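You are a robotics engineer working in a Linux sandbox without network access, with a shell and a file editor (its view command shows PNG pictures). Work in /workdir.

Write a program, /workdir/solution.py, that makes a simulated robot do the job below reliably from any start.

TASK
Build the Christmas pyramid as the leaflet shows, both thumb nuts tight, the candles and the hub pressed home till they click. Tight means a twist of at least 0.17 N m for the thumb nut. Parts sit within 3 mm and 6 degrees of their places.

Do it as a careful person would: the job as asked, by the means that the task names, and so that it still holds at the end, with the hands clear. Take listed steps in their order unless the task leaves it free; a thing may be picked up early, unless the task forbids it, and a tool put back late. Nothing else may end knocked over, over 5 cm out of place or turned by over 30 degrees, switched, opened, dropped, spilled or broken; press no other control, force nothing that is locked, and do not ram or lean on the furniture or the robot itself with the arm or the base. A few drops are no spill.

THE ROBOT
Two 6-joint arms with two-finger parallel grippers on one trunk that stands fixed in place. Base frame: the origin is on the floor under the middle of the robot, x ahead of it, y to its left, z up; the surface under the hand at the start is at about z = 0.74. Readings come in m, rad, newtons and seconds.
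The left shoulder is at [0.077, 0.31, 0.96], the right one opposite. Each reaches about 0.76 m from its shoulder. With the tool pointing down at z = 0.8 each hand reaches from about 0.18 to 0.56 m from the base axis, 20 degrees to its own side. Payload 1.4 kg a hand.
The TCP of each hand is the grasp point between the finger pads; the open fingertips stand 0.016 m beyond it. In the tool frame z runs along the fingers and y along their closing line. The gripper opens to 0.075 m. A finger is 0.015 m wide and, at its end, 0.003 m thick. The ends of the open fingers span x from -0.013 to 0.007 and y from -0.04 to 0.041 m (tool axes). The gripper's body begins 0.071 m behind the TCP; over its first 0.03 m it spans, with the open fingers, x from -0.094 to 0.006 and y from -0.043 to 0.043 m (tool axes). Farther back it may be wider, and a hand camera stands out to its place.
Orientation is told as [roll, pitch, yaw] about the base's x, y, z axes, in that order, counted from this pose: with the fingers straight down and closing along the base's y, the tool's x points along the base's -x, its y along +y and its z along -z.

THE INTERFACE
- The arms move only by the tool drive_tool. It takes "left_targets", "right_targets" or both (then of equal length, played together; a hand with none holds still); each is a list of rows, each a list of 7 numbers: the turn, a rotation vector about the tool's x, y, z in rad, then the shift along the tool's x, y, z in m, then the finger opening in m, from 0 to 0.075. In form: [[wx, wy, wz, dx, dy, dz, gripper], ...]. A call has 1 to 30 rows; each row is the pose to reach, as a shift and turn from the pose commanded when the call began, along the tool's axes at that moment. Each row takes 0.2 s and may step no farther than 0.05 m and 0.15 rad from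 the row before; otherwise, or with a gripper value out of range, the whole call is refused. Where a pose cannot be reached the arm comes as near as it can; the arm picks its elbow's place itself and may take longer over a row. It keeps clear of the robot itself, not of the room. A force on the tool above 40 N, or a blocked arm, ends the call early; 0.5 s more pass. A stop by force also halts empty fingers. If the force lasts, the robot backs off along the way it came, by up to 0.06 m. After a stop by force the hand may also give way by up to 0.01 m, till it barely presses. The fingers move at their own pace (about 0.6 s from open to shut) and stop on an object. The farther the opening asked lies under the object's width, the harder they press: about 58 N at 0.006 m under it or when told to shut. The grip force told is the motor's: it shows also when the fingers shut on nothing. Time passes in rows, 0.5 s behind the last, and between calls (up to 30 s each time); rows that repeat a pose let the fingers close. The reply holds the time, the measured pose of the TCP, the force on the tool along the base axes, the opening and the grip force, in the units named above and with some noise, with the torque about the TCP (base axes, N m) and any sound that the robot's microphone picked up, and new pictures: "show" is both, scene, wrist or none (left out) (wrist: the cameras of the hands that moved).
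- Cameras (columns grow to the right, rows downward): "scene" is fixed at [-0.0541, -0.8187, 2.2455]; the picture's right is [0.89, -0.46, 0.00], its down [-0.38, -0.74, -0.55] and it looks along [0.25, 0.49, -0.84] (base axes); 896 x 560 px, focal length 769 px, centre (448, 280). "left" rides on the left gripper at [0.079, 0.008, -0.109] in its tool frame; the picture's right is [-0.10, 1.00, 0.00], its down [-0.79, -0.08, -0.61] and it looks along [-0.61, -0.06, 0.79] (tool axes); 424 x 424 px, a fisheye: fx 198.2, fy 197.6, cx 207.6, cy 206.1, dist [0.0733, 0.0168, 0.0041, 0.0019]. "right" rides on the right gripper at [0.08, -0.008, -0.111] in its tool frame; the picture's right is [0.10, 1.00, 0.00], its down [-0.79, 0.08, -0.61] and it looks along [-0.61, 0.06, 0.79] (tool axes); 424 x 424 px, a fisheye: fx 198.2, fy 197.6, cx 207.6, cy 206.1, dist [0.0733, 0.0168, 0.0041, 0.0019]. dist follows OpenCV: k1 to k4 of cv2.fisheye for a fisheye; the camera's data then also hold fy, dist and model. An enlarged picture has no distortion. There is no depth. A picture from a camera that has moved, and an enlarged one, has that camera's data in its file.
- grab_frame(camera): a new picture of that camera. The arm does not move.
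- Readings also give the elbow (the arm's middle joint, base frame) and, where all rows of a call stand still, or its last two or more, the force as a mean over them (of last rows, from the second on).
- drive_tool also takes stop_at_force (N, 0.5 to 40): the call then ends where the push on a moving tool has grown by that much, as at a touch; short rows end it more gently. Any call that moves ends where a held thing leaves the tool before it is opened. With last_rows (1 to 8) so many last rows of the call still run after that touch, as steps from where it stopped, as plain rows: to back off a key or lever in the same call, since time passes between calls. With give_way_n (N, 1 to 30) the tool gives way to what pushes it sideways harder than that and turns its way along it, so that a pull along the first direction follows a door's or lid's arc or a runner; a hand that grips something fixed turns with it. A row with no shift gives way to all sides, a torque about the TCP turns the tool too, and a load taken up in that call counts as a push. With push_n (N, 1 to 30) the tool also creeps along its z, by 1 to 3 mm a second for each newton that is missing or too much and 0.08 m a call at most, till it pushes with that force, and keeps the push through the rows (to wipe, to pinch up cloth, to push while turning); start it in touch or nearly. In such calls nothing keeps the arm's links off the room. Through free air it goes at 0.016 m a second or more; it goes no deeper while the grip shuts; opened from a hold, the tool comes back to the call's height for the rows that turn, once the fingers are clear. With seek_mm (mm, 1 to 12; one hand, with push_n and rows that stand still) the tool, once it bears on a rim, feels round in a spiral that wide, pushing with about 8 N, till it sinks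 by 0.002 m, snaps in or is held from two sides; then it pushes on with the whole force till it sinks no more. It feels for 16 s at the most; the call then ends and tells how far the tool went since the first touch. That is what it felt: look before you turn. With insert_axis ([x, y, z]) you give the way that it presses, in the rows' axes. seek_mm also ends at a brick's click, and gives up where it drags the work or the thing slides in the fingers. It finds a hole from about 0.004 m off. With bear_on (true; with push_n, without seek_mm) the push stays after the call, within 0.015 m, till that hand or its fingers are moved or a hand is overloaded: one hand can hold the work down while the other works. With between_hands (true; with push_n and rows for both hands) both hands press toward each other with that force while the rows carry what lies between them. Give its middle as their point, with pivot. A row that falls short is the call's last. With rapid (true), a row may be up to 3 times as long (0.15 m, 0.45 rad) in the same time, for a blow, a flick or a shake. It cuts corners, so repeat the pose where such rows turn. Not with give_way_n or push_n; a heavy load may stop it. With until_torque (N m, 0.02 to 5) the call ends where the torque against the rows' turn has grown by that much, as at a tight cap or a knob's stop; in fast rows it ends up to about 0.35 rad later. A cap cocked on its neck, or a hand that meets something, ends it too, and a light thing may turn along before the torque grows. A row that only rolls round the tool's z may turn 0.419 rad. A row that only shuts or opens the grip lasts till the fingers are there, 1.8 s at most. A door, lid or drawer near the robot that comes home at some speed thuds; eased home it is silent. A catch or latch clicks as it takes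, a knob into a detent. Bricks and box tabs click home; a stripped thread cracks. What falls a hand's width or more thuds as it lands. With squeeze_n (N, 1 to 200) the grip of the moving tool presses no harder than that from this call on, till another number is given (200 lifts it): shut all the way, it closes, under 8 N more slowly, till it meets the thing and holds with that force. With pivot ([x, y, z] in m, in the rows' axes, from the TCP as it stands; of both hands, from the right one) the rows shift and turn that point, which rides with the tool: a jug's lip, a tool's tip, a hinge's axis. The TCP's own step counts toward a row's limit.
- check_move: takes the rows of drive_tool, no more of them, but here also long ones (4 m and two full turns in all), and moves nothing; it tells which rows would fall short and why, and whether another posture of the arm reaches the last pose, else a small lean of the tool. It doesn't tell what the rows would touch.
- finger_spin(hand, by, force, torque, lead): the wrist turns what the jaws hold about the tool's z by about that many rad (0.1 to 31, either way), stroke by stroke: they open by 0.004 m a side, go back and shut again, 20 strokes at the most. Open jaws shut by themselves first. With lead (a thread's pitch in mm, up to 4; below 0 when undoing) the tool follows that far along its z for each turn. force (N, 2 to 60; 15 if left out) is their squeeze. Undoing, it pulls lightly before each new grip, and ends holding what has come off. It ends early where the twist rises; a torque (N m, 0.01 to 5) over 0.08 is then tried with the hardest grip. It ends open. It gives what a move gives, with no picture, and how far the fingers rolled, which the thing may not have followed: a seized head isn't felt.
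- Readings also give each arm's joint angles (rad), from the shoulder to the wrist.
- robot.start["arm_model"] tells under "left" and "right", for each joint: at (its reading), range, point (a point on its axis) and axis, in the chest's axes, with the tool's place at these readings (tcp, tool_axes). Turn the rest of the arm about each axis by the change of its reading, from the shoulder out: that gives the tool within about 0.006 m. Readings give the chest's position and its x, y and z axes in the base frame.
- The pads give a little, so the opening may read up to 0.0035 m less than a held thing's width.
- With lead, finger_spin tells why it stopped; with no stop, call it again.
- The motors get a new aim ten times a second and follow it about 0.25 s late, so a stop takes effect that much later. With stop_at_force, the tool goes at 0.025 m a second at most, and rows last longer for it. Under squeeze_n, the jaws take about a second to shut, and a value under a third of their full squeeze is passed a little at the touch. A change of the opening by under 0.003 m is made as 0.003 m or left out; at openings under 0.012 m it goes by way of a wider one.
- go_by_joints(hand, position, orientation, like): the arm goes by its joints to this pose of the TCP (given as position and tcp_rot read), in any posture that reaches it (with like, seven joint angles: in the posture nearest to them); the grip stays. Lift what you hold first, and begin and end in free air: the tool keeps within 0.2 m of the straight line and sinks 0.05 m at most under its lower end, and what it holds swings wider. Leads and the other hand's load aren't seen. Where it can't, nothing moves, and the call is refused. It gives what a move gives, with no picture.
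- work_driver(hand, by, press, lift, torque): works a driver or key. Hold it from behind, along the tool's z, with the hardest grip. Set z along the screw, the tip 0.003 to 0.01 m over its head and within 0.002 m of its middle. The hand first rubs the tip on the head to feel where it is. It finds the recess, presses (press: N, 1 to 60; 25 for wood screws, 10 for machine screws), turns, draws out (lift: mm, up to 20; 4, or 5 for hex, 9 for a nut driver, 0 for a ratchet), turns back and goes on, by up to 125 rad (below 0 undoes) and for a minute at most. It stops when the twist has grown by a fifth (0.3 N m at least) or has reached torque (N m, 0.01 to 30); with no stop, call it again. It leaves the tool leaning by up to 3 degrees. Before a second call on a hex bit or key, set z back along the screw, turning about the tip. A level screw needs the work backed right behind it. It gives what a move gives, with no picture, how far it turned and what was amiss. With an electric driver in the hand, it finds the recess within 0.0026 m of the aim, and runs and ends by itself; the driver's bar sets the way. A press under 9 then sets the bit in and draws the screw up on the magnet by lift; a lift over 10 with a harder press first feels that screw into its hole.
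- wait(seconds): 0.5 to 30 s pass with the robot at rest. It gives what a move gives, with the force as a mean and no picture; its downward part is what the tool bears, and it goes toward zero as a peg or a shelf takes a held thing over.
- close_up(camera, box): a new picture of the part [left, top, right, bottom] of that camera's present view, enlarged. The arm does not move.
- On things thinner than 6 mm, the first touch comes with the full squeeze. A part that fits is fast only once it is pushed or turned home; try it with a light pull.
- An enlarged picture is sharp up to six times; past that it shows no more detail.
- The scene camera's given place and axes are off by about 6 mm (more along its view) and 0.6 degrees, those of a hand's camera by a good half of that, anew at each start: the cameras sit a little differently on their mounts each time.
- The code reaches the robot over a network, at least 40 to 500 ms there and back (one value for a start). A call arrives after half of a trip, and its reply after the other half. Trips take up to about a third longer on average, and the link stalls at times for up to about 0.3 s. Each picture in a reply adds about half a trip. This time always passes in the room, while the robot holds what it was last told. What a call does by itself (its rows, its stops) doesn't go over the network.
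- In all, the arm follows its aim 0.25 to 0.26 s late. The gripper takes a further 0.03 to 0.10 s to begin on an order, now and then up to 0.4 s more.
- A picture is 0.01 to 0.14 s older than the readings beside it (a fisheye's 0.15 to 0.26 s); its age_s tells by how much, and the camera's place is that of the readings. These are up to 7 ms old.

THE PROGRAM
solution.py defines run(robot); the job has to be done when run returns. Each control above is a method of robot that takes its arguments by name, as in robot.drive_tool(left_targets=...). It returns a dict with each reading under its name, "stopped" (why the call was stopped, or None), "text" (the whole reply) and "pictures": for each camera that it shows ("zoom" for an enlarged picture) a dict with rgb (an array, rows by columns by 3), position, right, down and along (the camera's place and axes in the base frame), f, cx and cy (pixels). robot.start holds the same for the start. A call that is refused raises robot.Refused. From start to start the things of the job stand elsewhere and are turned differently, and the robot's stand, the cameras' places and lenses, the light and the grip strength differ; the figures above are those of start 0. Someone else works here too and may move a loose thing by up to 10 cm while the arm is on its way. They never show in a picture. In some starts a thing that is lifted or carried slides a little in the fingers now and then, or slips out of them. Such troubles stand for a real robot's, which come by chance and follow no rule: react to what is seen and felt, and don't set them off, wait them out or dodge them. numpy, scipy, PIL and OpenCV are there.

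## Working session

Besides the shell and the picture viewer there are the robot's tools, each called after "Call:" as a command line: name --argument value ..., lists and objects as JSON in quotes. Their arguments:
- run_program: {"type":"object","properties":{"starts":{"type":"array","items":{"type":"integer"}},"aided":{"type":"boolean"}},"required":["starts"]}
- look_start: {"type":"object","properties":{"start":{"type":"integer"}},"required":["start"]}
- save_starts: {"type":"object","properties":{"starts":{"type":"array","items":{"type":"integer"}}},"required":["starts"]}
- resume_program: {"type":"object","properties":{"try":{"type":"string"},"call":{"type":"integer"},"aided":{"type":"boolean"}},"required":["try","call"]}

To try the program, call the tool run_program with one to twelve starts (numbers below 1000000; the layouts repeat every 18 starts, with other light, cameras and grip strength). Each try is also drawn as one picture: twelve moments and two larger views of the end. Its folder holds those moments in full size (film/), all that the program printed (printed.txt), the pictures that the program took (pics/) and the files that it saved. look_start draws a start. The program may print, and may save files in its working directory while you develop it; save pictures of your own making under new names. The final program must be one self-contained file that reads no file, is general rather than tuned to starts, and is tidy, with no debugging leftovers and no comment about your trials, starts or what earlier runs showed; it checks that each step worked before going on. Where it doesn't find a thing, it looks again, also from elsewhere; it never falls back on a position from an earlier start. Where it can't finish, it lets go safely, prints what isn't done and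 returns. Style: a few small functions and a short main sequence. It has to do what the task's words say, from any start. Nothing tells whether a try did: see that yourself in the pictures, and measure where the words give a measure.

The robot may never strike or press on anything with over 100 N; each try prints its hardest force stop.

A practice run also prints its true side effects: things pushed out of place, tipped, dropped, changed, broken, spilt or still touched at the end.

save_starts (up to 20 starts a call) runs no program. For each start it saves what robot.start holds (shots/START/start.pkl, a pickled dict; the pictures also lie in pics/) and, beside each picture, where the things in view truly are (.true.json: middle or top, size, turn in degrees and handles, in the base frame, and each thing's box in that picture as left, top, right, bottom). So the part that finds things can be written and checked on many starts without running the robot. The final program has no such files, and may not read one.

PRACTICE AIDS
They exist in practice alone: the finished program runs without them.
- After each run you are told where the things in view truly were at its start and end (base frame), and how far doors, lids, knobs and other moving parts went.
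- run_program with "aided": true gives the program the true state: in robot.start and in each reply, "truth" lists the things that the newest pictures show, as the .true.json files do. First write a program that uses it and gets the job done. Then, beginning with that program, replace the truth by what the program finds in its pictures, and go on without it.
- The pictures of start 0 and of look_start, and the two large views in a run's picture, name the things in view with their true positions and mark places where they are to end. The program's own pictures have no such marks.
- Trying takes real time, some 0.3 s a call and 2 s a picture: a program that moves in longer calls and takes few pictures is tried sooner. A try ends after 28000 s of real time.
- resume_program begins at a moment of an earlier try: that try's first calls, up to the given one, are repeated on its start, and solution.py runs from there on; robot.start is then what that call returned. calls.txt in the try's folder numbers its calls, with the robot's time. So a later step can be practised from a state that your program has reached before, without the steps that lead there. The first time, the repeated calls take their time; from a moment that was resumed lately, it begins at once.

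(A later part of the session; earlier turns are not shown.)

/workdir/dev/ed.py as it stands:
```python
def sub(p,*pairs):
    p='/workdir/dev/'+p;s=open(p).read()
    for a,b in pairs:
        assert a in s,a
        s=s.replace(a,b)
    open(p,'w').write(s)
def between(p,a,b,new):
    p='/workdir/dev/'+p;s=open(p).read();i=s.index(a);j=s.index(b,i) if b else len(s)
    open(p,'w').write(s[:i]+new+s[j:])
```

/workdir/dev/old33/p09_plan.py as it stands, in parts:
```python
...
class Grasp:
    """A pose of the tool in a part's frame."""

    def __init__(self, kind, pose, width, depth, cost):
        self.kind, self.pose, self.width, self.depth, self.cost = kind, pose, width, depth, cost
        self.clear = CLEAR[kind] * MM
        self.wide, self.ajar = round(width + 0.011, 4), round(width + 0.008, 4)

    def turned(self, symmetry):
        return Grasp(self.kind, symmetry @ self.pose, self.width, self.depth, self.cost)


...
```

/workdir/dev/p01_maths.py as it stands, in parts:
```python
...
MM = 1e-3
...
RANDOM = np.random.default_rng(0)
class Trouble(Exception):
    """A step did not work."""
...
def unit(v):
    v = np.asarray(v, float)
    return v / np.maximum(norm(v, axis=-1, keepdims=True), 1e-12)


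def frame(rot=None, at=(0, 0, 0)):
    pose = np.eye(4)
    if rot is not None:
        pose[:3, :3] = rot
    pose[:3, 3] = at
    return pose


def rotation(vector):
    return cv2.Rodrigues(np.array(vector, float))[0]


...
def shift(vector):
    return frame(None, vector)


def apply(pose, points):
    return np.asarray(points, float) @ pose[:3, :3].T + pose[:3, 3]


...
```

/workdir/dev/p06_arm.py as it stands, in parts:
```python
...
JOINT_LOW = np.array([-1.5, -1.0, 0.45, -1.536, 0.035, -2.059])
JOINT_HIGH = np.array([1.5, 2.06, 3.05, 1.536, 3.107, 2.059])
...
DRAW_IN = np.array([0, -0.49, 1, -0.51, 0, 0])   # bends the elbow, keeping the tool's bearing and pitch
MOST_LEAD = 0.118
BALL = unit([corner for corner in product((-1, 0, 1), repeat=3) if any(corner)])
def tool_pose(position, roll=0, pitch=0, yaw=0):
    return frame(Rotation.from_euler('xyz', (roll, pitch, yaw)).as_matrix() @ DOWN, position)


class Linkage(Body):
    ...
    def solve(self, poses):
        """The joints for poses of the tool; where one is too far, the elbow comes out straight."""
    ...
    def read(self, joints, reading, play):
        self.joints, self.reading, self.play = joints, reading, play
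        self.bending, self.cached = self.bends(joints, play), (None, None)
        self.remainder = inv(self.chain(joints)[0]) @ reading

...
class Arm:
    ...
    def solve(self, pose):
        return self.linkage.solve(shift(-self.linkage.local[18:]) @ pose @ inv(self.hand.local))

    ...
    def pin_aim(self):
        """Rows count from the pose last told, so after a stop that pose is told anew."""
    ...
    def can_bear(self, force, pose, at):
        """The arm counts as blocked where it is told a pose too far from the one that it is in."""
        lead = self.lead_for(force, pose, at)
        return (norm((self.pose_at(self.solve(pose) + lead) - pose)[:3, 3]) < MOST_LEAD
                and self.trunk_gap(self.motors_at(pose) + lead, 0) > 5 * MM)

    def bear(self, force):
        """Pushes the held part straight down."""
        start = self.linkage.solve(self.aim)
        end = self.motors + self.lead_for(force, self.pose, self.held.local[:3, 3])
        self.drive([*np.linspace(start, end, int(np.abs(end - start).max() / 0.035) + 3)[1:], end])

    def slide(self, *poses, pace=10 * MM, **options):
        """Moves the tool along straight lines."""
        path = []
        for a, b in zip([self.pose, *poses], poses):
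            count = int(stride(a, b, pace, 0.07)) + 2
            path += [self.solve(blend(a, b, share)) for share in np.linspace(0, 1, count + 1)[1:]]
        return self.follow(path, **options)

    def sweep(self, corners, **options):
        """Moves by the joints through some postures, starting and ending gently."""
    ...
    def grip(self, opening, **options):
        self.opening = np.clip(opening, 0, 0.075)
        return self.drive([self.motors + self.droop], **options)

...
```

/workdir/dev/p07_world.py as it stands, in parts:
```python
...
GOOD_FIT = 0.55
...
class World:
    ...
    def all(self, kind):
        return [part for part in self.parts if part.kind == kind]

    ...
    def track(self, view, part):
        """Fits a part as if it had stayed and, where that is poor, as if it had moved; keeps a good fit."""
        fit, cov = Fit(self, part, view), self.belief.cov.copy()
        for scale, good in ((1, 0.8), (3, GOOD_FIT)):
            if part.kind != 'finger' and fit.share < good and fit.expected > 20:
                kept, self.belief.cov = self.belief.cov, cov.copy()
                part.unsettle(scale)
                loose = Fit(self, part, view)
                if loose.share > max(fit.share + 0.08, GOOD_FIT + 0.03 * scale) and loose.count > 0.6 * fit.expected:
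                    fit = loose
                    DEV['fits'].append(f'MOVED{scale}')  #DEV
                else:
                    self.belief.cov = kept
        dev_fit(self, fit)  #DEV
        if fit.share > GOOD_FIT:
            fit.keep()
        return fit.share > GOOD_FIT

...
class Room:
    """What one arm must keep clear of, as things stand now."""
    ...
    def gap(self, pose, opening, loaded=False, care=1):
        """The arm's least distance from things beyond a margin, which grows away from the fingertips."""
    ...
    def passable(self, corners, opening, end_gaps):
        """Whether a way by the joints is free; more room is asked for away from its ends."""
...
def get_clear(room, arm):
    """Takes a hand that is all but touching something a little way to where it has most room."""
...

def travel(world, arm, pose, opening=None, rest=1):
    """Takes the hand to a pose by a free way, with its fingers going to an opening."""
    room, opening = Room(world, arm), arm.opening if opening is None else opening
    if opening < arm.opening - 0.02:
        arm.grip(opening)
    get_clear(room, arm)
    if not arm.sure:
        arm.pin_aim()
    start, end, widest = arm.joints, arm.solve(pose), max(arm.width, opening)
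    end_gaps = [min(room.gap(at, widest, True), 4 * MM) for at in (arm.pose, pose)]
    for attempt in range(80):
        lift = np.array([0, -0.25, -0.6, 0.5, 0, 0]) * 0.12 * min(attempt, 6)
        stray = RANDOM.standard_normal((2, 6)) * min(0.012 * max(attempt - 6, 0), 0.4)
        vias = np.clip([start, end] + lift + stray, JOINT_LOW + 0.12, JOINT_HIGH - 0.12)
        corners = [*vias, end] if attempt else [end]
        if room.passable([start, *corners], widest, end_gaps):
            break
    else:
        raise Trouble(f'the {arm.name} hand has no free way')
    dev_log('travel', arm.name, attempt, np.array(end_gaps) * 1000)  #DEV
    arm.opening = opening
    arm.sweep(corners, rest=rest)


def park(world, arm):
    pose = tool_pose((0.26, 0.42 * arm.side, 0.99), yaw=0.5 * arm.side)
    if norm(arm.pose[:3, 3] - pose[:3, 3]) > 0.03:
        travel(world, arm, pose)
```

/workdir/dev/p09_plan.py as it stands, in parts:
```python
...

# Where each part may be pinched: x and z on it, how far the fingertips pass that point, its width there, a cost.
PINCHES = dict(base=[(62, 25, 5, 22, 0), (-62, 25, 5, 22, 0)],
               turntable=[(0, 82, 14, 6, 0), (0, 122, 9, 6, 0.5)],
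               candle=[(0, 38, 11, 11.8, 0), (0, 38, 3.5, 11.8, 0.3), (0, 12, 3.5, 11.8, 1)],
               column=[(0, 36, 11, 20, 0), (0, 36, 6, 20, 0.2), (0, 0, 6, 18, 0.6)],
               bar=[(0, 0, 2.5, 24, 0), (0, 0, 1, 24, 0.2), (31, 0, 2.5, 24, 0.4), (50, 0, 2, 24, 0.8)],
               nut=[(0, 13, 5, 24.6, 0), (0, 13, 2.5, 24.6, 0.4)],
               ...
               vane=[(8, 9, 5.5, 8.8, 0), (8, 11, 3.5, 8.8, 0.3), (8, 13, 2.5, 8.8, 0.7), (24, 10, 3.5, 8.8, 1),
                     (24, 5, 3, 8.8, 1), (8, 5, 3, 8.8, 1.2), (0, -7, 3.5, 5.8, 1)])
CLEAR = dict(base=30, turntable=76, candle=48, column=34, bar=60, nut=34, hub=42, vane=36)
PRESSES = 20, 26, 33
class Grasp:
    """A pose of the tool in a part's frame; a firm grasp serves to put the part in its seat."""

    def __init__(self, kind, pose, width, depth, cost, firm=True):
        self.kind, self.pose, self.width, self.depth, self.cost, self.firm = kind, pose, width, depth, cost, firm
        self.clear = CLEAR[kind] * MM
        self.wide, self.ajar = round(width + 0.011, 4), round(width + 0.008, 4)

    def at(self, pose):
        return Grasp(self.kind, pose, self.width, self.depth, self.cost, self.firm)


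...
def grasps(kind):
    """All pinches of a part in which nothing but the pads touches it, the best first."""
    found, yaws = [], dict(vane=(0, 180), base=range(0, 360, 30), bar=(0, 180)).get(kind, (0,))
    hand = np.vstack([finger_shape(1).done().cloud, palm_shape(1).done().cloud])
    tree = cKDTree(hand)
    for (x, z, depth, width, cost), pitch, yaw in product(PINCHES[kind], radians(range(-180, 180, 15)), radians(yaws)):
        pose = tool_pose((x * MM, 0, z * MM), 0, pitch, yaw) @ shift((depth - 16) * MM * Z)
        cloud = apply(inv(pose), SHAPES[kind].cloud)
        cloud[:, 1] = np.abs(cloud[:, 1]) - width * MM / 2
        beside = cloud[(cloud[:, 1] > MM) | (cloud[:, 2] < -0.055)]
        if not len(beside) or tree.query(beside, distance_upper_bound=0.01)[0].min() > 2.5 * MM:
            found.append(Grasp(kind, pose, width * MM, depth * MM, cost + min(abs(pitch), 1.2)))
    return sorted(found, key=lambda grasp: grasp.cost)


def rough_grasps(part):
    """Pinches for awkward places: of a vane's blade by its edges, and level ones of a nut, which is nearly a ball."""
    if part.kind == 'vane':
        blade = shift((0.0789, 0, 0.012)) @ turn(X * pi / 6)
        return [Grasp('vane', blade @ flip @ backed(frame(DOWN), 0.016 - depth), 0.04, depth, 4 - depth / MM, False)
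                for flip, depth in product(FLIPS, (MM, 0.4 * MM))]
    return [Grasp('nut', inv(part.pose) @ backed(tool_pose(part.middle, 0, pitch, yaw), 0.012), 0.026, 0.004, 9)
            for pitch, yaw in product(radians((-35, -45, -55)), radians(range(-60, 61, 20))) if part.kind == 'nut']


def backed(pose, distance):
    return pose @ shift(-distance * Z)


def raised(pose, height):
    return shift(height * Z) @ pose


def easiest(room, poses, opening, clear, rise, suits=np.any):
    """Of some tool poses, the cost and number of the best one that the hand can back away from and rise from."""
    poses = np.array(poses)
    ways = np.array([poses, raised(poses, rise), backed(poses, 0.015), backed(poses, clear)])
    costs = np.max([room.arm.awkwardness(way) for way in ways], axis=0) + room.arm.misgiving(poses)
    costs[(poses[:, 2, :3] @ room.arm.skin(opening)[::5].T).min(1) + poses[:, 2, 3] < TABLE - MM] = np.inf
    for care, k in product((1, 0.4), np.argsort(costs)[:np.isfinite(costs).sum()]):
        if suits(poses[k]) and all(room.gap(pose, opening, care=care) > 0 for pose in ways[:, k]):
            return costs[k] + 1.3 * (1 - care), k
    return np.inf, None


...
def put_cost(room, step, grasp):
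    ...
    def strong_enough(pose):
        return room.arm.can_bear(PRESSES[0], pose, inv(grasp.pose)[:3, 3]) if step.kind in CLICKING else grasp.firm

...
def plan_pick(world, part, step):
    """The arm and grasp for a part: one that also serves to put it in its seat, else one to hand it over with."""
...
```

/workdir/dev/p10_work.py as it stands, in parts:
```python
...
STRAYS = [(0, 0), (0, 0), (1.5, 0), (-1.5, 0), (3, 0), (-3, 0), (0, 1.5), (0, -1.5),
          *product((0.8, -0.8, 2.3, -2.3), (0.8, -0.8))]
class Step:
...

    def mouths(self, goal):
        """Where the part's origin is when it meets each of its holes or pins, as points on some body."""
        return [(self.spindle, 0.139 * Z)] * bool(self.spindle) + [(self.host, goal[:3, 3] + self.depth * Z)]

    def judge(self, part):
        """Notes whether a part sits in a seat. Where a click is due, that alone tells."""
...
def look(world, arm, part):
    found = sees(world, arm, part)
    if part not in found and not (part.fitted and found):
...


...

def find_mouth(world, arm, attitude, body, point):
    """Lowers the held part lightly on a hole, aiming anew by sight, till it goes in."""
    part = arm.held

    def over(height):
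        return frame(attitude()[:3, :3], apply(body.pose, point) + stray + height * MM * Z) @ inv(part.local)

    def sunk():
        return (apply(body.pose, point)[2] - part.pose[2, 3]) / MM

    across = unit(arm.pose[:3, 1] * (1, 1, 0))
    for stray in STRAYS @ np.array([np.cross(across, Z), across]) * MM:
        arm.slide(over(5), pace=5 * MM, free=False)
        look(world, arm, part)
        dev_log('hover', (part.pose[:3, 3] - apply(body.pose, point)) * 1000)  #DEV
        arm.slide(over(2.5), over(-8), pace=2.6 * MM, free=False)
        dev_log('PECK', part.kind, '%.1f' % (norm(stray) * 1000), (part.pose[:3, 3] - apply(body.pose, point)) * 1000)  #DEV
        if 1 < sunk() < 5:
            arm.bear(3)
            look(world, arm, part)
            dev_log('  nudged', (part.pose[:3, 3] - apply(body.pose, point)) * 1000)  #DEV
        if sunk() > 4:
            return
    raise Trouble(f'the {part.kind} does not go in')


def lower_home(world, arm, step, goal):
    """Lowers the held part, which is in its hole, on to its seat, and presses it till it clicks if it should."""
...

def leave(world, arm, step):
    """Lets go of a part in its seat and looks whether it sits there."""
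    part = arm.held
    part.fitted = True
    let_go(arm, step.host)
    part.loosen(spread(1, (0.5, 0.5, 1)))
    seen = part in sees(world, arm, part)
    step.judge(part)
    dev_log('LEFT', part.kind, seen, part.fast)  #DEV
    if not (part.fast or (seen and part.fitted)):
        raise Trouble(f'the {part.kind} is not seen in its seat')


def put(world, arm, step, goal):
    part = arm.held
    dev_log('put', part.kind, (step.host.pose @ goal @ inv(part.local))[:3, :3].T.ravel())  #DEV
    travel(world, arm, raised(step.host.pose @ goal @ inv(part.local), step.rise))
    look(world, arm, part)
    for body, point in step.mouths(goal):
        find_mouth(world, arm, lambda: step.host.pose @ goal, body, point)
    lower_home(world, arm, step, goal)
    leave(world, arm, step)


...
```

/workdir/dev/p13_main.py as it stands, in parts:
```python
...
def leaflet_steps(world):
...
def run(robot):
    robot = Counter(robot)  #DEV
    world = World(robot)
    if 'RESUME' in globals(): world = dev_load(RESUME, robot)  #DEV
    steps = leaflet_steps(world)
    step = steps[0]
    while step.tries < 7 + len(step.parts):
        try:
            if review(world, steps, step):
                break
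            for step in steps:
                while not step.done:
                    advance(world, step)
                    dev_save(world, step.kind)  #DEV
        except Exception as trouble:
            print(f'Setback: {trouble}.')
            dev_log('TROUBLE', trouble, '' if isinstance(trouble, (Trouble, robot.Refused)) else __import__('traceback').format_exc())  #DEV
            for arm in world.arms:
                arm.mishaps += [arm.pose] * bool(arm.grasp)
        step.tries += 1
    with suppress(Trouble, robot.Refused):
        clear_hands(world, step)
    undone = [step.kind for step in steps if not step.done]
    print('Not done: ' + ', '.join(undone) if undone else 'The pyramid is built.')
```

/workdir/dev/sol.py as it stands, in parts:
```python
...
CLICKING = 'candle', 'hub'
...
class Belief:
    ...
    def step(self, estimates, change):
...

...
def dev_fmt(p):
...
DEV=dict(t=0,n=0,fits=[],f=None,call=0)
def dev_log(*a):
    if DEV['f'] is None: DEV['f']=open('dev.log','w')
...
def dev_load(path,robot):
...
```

```bash
cd /workdir/runs; grep -h "^[0-9]* travel" 033_start*/dev.log 035*/dev.log | awk '{print $4}' | sort -n | uniq -c | awk '{printf "%s:%s ",$2,$1}'; cd /workdir/dev; cat > /tmp/e3.py <<'EOF'
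from ed import *
sub('p07_world.py',("max(fit.share + 0.08, GOOD_FIT + 0.03 * scale) and loose.count > 0.6 * fit.expected:",
"max(fit.share + 0.05 + 4 / fit.expected, GOOD_FIT + 0.03 * scale)\n                        and loose.count > 0.6 * fit.expected):"),("if loose.share > max(","if (loose.share > max("))
between('p07_world.py','def travel(','def park','''def detours(arm, pose):
    """Postures to pass on the way to a pose: none, then ever higher ones, then ones that also back off from the ends."""
    yield np.zeros((0, 6))
    for height in range(1, 7):
        yield arm.solve(np.array([arm.pose, pose])) + 0.12 * height * LIFT
    for size in np.linspace(0.3, 1.3, 150):
        away, near = [arm.solve(shift(size * RANDOM.normal(0.05 * Z, 0.035)) @ backed(end, size * RANDOM.uniform(0, 0.1)))
                      for end in (arm.pose, pose)]
        yield [away, *([away, near] + RANDOM.uniform(0, 0.7) * LIFT + RANDOM.normal(0, 0.12 * size, (2, 6))), near]


def travel(world, arm, pose, opening=None, rest=1):
    """Takes the hand to a pose by a free way, with its fingers going to an opening."""
    room, opening = Room(world, arm), arm.opening if opening is None else opening
    if opening < arm.opening - 0.02:
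        arm.grip(opening)
    get_clear(room, arm)
    if not arm.sure:
        arm.pin_aim()
    widest = max(arm.width, opening)
    end_gaps = [min(room.gap(at, widest, True), 4 * MM) for at in (arm.pose, pose)]
    attempt = -1  #DEV
    for vias in detours(arm, pose):
        attempt += 1  #DEV
        corners = [*np.clip(vias, JOINT_LOW + 0.08, JOINT_HIGH - 0.08), arm.solve(pose)]
        if room.passable([arm.joints, *corners], widest, end_gaps):
            dev_log('travel', arm.name, attempt, np.array(end_gaps) * 1000)  #DEV
            arm.opening = opening
            return arm.sweep(corners, rest=rest)
    raise Trouble(f'the {arm.name} hand has no free way')


''')
sub('p06_arm.py',("MOST_LEAD =","LIFT = np.array([0, -0.25, -0.6, 0.5, 0, 0])\nMOST_LEAD ="))
sub('p01_maths.py',("def apply(","""def backed(pose, distance):
    return pose @ shift(-distance * Z)


def raised(pose, height):
    return shift(height * Z) @ pose


def apply("""))
between('p09_plan.py','def rough_grasps','def easiest','''def rough_grasps(part):
    """Level pinches of a nut whichever way it lies, for it is nearly a ball."""
    return [Grasp('nut', inv(part.pose) @ backed(tool_pose(part.middle, 0, pitch, yaw), 0.012), 0.026, 0.004, 9)
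            for pitch, yaw in product(radians((-35, -45, -55)), radians(range(-60, 61, 20))) if part.kind == 'nut']


''')
sub('p09_plan.py',
('''    """A pose of the tool in a part's frame; a firm grasp serves to put the part in its seat."""

    def __init__(self, kind, pose, width, depth, cost, firm=True):
        self.kind, self.pose, self.width, self.depth, self.cost, self.firm = kind, pose, width, depth, cost, firm
''','''    """A pose of the tool in a part's frame."""

    def __init__(self, kind, pose, width, depth, cost):
        self.kind, self.pose, self.width, self.depth, self.cost = kind, pose, width, depth, cost
'''),("self.cost, self.firm)","self.cost)"),
("return room.arm.can_bear(PRESSES[0], pose, inv(grasp.pose)[:3, 3]) if step.kind in CLICKING else grasp.firm","return step.kind not in CLICKING or room.arm.can_bear(PRESSES[0], pose, inv(grasp.pose)[:3, 3])"),
("its width there, a cost.\n","its width there, a cost.\n# A vane's stock may also be pinched from edge to edge, by a roll in degrees about its length.\n"),
("(0, -7, 3.5, 5.8, 1)])","(0, -7, 3.5, 5.8, 1), (18, 8, 4.5, 16, 2, 90),\n                     *[(18, 8, 4.5, 18, 2.5, roll) for roll in (45, 65, 115, 135)]])"),
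("""    for (x, z, depth, width, cost), pitch, yaw in product(PINCHES[kind], radians(range(-180, 180, 15)), radians(yaws)):
        pose = tool_pose((x * MM, 0, z * MM), 0, pitch, yaw) @ shift((depth - 16) * MM * Z)
""","""    for (x, z, depth, width, cost, *roll), pitch, yaw in product(PINCHES[kind], radians(range(-180, 180, 15)), yaws):
        pinch = frame(rotation(X * radians(sum(roll))), (x * MM, 0, z * MM))
        pose = pinch @ backed(tool_pose(0, 0, pitch, radians(yaw)), (16 - depth) * MM)
"""),
("cost + min(abs(pitch), 1.2)","cost + min(abs(pitch), 1.2 if not roll else pi - abs(pitch))"))
between('p10_work.py','def find_mouth','def leave','''def pecks(world, arm, step, goal, body, point):
    """Lowers the held part lightly on a hole, aiming anew by sight; pauses whenever the part seems to have gone in."""
    def over(height):
        return frame((step.host.pose @ goal)[:3, :3], apply(body.pose, point) + stray + height * MM * Z) @ inv(part.local)

    def sunk():
        return (apply(body.pose, point)[2] - part.pose[2, 3]) / MM

    part, across = arm.held, unit(arm.pose[:3, 1] * (1, 1, 0))
    for stray in STRAYS @ np.array([np.cross(across, Z), across]) * MM:
        arm.slide(over(5), pace=5 * MM, free=False)
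        look(world, arm, part)
        dev_log('hover', (part.pose[:3, 3] - apply(body.pose, point)) * 1000)  #DEV
        arm.slide(over(2.5), over(-8), pace=2.6 * MM, free=False)
        dev_log('PECK', part.kind, '%.1f' % (norm(stray) * 1000), (part.pose[:3, 3] - apply(body.pose, point)) * 1000)  #DEV
        if 1 < sunk() < 5:
            arm.bear(3)
            look(world, arm, part)
            dev_log('  nudged', (part.pose[:3, 3] - apply(body.pose, point)) * 1000)  #DEV
        if sunk() > 4:
            yield
    raise Trouble(f'the {part.kind} does not go in')


def goes_down(world, arm, step, goal):
    """Lowers the held part to its seat by stages; tells whether it has followed or is stuck near the mouth."""
    def height():
        return (part.pose - step.host.pose @ goal)[2, 3]

    part = arm.held
    for stage in (0.088, 0.012, -0.002):
        if height() > max(stage + 3 * MM, MM):
            arm.slide(raised(step.host.pose @ goal @ inv(part.local), stage), pace=6 * MM, free=False)
            look(world, arm, part)
            dev_log('lowered', dev_fmt(inv(step.host.pose @ goal) @ part.pose))  #DEV
            if height() > max(stage + 6.5 * MM, step.depth - 0.02) and part.kind not in CLICKING:
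                dev_log('STUCK')  #DEV
                return False
    return True


def press_home(world, arm):
    part = arm.held
    for force in PRESSES:
        if not part.fast:
            arm.bear(force)
            arm.bear(0)
            look(world, arm, part)
            dev_log('pressed', force, part.fast)  #DEV
    if not part.fast:
        raise Trouble(f'the {part.kind} does not click')


''')
sub('p10_work.py',("""    for body, point in step.mouths(goal):
        find_mouth(world, arm, lambda: step.host.pose @ goal, body, point)
    lower_home(world, arm, step, goal)
""","""    if step.spindle:
        next(pecks(world, arm, step, goal, step.spindle, 0.139 * Z))
    for _ in pecks(world, arm, step, goal, step.host, goal[:3, 3] + step.depth * Z):
        if goes_down(world, arm, step, goal):
            break
    if part.kind in CLICKING:
        press_home(world, arm)
"""),
("""    def mouths(self, goal):
        \"\"\"Where the part's origin is when it meets each of its holes or pins, as points on some body.\"\"\"
        return [(self.spindle, 0.139 * Z)] * bool(self.spindle) + [(self.host, goal[:3, 3] + self.depth * Z)]

""",""))
sub('p13_main.py',("    while step.tries < 7 + len(step.parts):\n","    while step.tries < 7 + len(step.parts):\n        if step.tries > 4: break  #DEV\n"))
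EOF
PYTHONPATH=/workdir/dev python3 /tmp/e3.py && python3 build.py && cd /tmp/f && cat > q5.py <<'EOF'
exec(open('/workdir/dev/xf.py').read())
DEV['quiet']=1
G=grasps('vane');print(len(G),sum(g.width>.015 for g in G))
for g in G:
    if g.width>.015 and g.cost<3.2: print('%.1f'%g.cost,g.pose[:3,2],g.pose[:3,0],end=' | ')
print()
for f in ('w0973','w1109','w1247'):
    w=dev_load('/workdir/runs/035_start67/%s.pkl'%f,None);p=[p for p in w.all('vane') if not p.fitted][0];step=leaflet_steps(w)[-1]
    for a in w.arms: a.mishaps=[];a.sure=True;a.sweep=lambda c,**k:print('way',len(c));a.grip=lambda o:0;a.width=.02
    t=time.time()
    try:
        arm,g=plan_pick(w,p,step);print(arm.name,g.cost,g.width,(p.pose@g.pose)[:3,2],time.time()-t)
        travel(w,arm,backed(p.pose@g.pose,g.clear),g.wide)
    except Trouble as e: print(e)
    print(time.time()-t)
EOF
python3 q5.py; grep "plan\|travel" dev.log
```

```text
0:1876 1:171 2:111 3:59 4:20 5:20 6:1 7:1 9:6 10:5 11:3 12:3 13:3 14:2 16:5 17:3 18:2 19:4 20:1 21:1 23:2 25:2 26:1 29:1 31:1 32:1 33:1 34:2 35:1 36:1 37:2 43:1 48:1 49:1 57:1 61:1 74:1 305 119
2.0 [ 0. -1.  0.] [ 1.  0. -0.] | 2.0 [-0. -1.  0.] [-1.  0.  0.] | 2.0 [ 0.  1. -0.] [-1.  0.  0.] | 2.0 [ 0.  1. -0.] [ 1. -0. -0.] | 2.3 [ 0.26  0.97 -0.  ] [-0.97  0.26 -0.  ] | 2.3 [-0.26  0.97 -0.  ] [ 0.97  0.26 -0.  ] | 2.3 [-0.26  0.97 -0.  ] [-0.97 -0.26  0.  ] | 2.3 [-0.26 -0.97  0.  ] [ 0.97 -0.26  0.  ] | 2.3 [ 0.26 -0.97  0.  ] [-0.97 -0.26  0.  ] | 2.5 [-0.   -0.71  0.71] [-1.  0. -0.] | 2.5 [ 0.    0.71 -0.71] [-1.  0.  0.] | 2.5 [ 0.    0.71 -0.71] [ 1. -0. -0.] | 2.5 [-0.   -0.91  0.42] [-1.  0.  0.] | 2.5 [ 0.    0.91 -0.42] [-1.  0.  0.] | 2.5 [ 0.    0.91 -0.42] [ 1. -0. -0.] | 2.5 [ 0.   -0.91 -0.42] [1. 0. 0.] | 2.5 [-0.   -0.91 -0.42] [-1.  0.  0.] | 2.5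 [0.   0.91 0.42] [-1.  0.  0.] | 2.5 [ 0.   -0.71 -0.71] [1. 0. 0.] | 2.5 [-0.   -0.71 -0.71] [-1.  0.  0.] | 2.5 [0.   0.71 0.71] [-1.  0.  0.] | 2.5 [ 0.5   0.87 -0.  ] [-0.87  0.5  -0.  ] | 2.5 [-0.5   0.87  0.  ] [ 0.87  0.5  -0.  ] | 2.5 [-0.5   0.87 -0.  ] [-0.87 -0.5   0.  ] | 2.5 [-0.5  -0.87  0.  ] [ 0.87 -0.5   0.  ] | 2.5 [ 0.5  -0.87 -0.  ] [-0.87 -0.5   0.  ] | 2.8 [-0.26 -0.68  0.68] [-0.97  0.18 -0.18] | 2.8 [ 0.26  0.68 -0.68] [-0.97  0.18 -0.18] | 2.8 [-0.26  0.68 -0.68] [ 0.97  0.18 -0.18] | 2.8 [ 0.26  0.68 -0.68] [ 0.97 -0.18  0.18] | 2.8 [-0.26 -0.68  0.68] [ 0.97 -0.18  0.18] | 2.8 [ 0.26 -0.68  0.68] [-0.97 -0.18  0.18] | 2.8 [ 0.26  0.88 -0.41] [-0.97  0.23 -0.11] | 2.8 [-0.26  0.88 -0.41] [ 0.97  0.23 -0.11] | 2.8 [-0.26  0.88 -0.41] [-0.97 -0.23  0.11] | 2.8 [ 0.26  0.88 -0.41] [ 0.97 -0.23  0.11] | 2.8 [-0.26 -0.88  0.41] [ 0.97 -0.23  0.11] | 2.8 [ 0.26 -0.88  0.41] [-0.97 -0.23  0.11] | 2.8 [ 0.26 -0.88 -0.41] [0.97 0.23 0.11] | 2.8 [-0.26 -0.88 -0.41] [-0.97  0.23  0.11] | 2.8 [0.26 0.88 0.41] [-0.97  0.23  0.11] | 2.8 [-0.26  0.88  0.41] [0.97 0.23 0.11] | 2.8 [-0.26  0.88  0.41] [-0.97 -0.23 -0.11] | 2.8 [-0.26 -0.88 -0.41] [ 0.97 -0.23 -0.11] | 2.8 [ 0.26 -0.88 -0.41] [-0.97 -0.23 -0.11] | 2.8 [ 0.26 -0.68 -0.68] [0.97 0.18 0.18] | 2.8 [-0.26 -0.68 -0.68] [-0.97  0.18  0.18] | 2.8 [0.26 0.68 0.68] [-0.97  0.18  0.18] | 2.8 [-0.26  0.68  0.68] [0.97 0.18 0.18] | 2.8 [-0.26  0.68  0.68] [-0.97 -0.18 -0.18] | 2.8 [-0.26 -0.68 -0.68] [ 0.97 -0.18 -0.18] | 2.8 [ 0.26 -0.68 -0.68] [-0.97 -0.18 -0.18] | 2.8 [-0.71  0.71  0.  ] [ 0.71  0.71 -0.  ] | 3.0 [ 0.5   0.61 -0.61] [-0.87  0.35 -0.35] | 3.0 [-0.5   0.61 -0.61] [ 0.87  0.35 -0.35] | 3.0 [ 0.5   0.61 -0.61] [ 0.87 -0.35  0.35] | 3.0 [-0.5  -0.61  0.61] [ 0.87 -0.35  0.35] | 3.0 [ 0.5   0.78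 -0.37] [-0.87  0.45 -0.21] | 3.0 [-0.5   0.78 -0.37] [ 0.87  0.45 -0.21] | 3.0 [ 0.5   0.78 -0.37] [ 0.87 -0.45  0.21] | 3.0 [-0.5  -0.78  0.37] [ 0.87 -0.45  0.21] | 3.0 [ 0.5  -0.78 -0.37] [0.87 0.45 0.21] | 3.0 [-0.5  -0.78 -0.37] [-0.87  0.45  0.21] | 3.0 [-0.5   0.78  0.37] [0.87 0.45 0.21] | 3.0 [-0.5   0.78  0.37] [-0.87 -0.45 -0.21] | 3.0 [-0.5  -0.78 -0.37] [ 0.87 -0.45 -0.21] | 3.0 [ 0.5  -0.78 -0.37] [-0.87 -0.45 -0.21] | 3.0 [ 0.5  -0.61 -0.61] [0.87 0.35 0.35] | 3.0 [-0.5  -0.61 -0.61] [-0.87  0.35  0.35] | 3.0 [-0.5   0.61  0.61] [0.87 0.35 0.35] | 3.0 [-0.5   0.61  0.61] [-0.87 -0.35 -0.35] | 3.0 [-0.5  -0.61 -0.61] [ 0.87 -0.35 -0.35] | 3.0 [ 0.5  -0.61 -0.61] [-0.87 -0.35 -0.35] | 3.0 [-0.87  0.5   0.  ] [ 0.5   0.87 -0.  ] | 
right 2.7617993877991496 0.018000000000000002 [ 0.24  0.09 -0.97] 2.666600465774536
way 1
2.937490701675415
right 2.5 0.018000000000000002 [-0.01  0.02 -1.  ] 2.1439688205718994
way 1
2.4693403244018555
no hand can take the vane where it lies
0.4537696838378906
0 plan vane right 23.70 (15.0 7.9 0.1 mm | -21.0 66.2 -159.8 deg) True
0 travel right 0 [ 4.   -3.19]
0 plan vane right 24.27 (18.0 8.1 -0.1 mm | -0.0 -68.9 166.3 deg) True
0 travel right 0 [ 4.   -2.63]
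```

```bash
cd /workdir/dev; ls -la; wc -l p*.py; cat /tmp/f/p.py; cat /tmp/f/all.sh
```

```text
total 360
drwxr-xr-x 5 agent agent   4096 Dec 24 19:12 .
drwxr-xr-x 7 agent agent   4096 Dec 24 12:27 ..
drwxr-xr-x 2 agent agent   4096 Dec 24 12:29 __pycache__
-rw-r--r-- 1 agent agent    383 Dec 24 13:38 build.py
-rw-r--r-- 1 agent agent   5388 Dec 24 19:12 devtools.py
-rw-r--r-- 1 agent agent    882 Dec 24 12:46 dims.py
-rw-r--r-- 1 agent agent    305 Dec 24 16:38 ed.py
-rw-r--r-- 1 agent agent   2493 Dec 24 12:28 kin.py
-rw-r--r-- 1 agent agent   6121 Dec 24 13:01 meas.py
drwxr-xr-x 2 agent agent   4096 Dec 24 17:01 old
drwxr-xr-x 2 agent agent   4096 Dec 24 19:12 old33
-rw-r--r-- 1 agent agent   4557 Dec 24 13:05 old_p9.py
-rw-r--r-- 1 agent agent   4561 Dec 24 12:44 old_vision.py
-rw-r--r-- 1 agent agent   3009 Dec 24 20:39 p01_maths.py
-rw-r--r-- 1 agent agent   6477 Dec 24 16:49 p02_shapes.py
-rw-r--r-- 1 agent agent   3985 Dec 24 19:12 p03_parts.py
-rw-r--r-- 1 agent agent   4943 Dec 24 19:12 p04_filter.py
-rw-r--r-- 1 agent agent  10940 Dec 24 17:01 p05_vision.py
-rw-r--r-- 1 agent agent  16496 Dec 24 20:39 p06_arm.py
-rw-r--r-- 1 agent agent   7909 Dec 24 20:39 p07_world.py
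-rw-r--r-- 1 agent agent  15816 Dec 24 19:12 p08_finder.py
-rw-r--r-- 1 agent agent   8688 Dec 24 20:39 p09_plan.py
-rw-r--r-- 1 agent agent  11347 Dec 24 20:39 p10_work.py
-rw-r--r-- 1 agent agent   2513 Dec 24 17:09 p11_regrasp.py
-rw-r--r-- 1 agent agent   3566 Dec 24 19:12 p12_nuts.py
-rw-r--r-- 1 agent agent   6143 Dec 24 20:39 p13_main.py
-rw-r--r-- 1 agent agent   3262 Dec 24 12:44 pshapes.py
-rw-r--r-- 1 agent agent   4911 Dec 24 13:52 refit.py
-rw-r--r-- 1 agent agent 107220 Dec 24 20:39 sol.py
-rw-r--r-- 1 agent agent    269 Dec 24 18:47 tr.sh
-rw-r--r-- 1 agent agent   3398 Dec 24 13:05 x1.py
-rw-r--r-- 1 agent agent   1455 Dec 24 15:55 x10.py
-rw-r--r-- 1 agent agent   1380 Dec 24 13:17 x2.py
-rw-r--r-- 1 agent agent   1472 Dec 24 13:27 x3.py
-rw-r--r-- 1 agent agent   1109 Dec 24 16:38 x4.py
-rw-r--r-- 1 agent agent   1547 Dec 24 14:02 x5.py
-rw-r--r-- 1 agent agent    901 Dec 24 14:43 x6.py
-rw-r--r-- 1 agent agent    911 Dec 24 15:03 x7.py
-rw-r--r-- 1 agent agent   1157 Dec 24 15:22 x8.py
-rw-r--r-- 1 agent agent   1088 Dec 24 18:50 x9.py
-rw-r--r-- 1 agent agent   2416 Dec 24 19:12 xf.py
-rw-r--r-- 1 agent agent    301 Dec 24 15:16 xo.py
   117 p01_maths.py
   117 p02_shapes.py
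    90 p03_parts.py
   131 p04_filter.py
   194 p05_vision.py
   319 p06_arm.py
   159 p07_world.py
   309 p08_finder.py
   149 p09_plan.py
   259 p10_work.py
    57 p11_regrasp.py
    86 p12_nuts.py
   136 p13_main.py
    43 pshapes.py
  2166 total
exec(open('/workdir/dev/xf.py').read())
import sys
DEV['quiet']=1
def hold(arm,part,g):
    part.attach(arm.hand);part.local=inv(g.pose);arm.held=part;arm.grasp=g
def trial(w,step,part):
    t=time.time();old=part.pose.copy();out='%s(%.0f,%.0f|%.0f)'%(part.kind[:4],*part.middle[:2]*1000,degrees(np.arccos(part.pose[2,2])));goal=None
    try:
        arm,g=plan_pick(w,part,step);out+=" %s%.1f"%(arm.name[0],arm.awkwardness(part.pose@g.pose))+" BLADE"*(not g.firm);hold(arm,part,g)
        for _ in range(4):
            cost,goal=put_cost(Room(w,arm),step,as_held(arm))
            if cost<np.inf: out+=' put %.1f'%cost;break
            for _,g in islice(relays(arm,as_held(arm),rated_grasps(w,arm.twin,part,step)),12):
                if meeting_pose(w,arm,g) is not None: break
            else: out+=' NO MEETING %s'%(free_spots(w,arm)[0]*1000);break
            arm.held=None;arm=arm.twin;hold(arm,part,g);out+=' >'+arm.name[0]
        arm.held=None
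    except Trouble as e: out+=' NOPICK'
    part.put(old,np.zeros(6))
    return out+' %.0fs'%(time.time()-t),goal
for s in map(int,sys.argv[1:]):
    s%=18;w=dev_load('/tmp/f/w%02d.pkl'%s,None);steps=leaflet_steps(w)
    for part in w.parts:
        if part.kind in ('bar', 'nut', 'hub', 'vane'):
            points = part.cloud[part.shape.cloud[:, 2] > -5.5 * MM * (part.kind == 'bar') - 0.5 * MM];sunk = w.floor(points) - points[:, 2];part.local = shift(sunk[sunk < 5 * MM].max(initial=0) * Z) @ part.local
    spot=clear_spot(w);O=['start %d spot %s'%(s,spot[:2,3]*1000)]
    w.spot.local=spot;O.append(trial(w,steps[0],w.base)[0]);w.base.local=spot;w.base.fitted=True
    for step in steps[1:]:
        for part in sorted(step.parts,key=lambda part:(part.kind=='vane' and part.pose[2,2]>0,norm(part.middle-w.base.middle))):
            if part.kind=='vane':
                facing=w.right.linkage.shoulder-step.host.middle;a=min([bearing(facing@(step.host.pose@goal)[:3,:3]) for goal in step.goals()],key=abs)
                if abs(a)>radians(33): tt=step.host.parent;tt.local=tt.local@turn(Z*np.sign(a)*(abs(a)-radians(12)))
            if part.kind=='nut':
                tr=min([t for t in dev_truth(s) if t['name']=='thumb nut'],key=lambda t:norm(part.middle-t['centre']))
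                if tr['tilt']>20:
                    for yaw in (0,50,100,150,200,250,300)[:1 if tr['tilt']>170 else 9]:
                        R=turn(Z*radians(yaw))@turn(Y*radians(tr['tilt']));part.local=shift(np.r_[part.middle[:2],.7524])@R@shift(-part.shape.middle);O.append('\n   '+trial(w,step,part)[0] if yaw==0 else '|'+trial(w,step,part)[0].split(')')[1])
            o,goal=trial(w,step,part)
            if '>' in o or 'NO' in o or float(o.split()[-2])>1.3 or float(o.split()[1][1:])>.9: O.append('\n   '+o)
            part.put(step.goals()[0] if goal is None else goal,np.zeros(6),step.host);part.fitted=True
    print(*O,flush=True)
mkdir -p A B; (cd A; python3 ../$1 0 1 2 21 4 5 6 7 8 > ../a.txt 2>&1) & (cd B; python3 ../$1 9 28 11 12 13 14 15 16 17 > ../b.txt 2>&1); wait; cat a.txt b.txt
```

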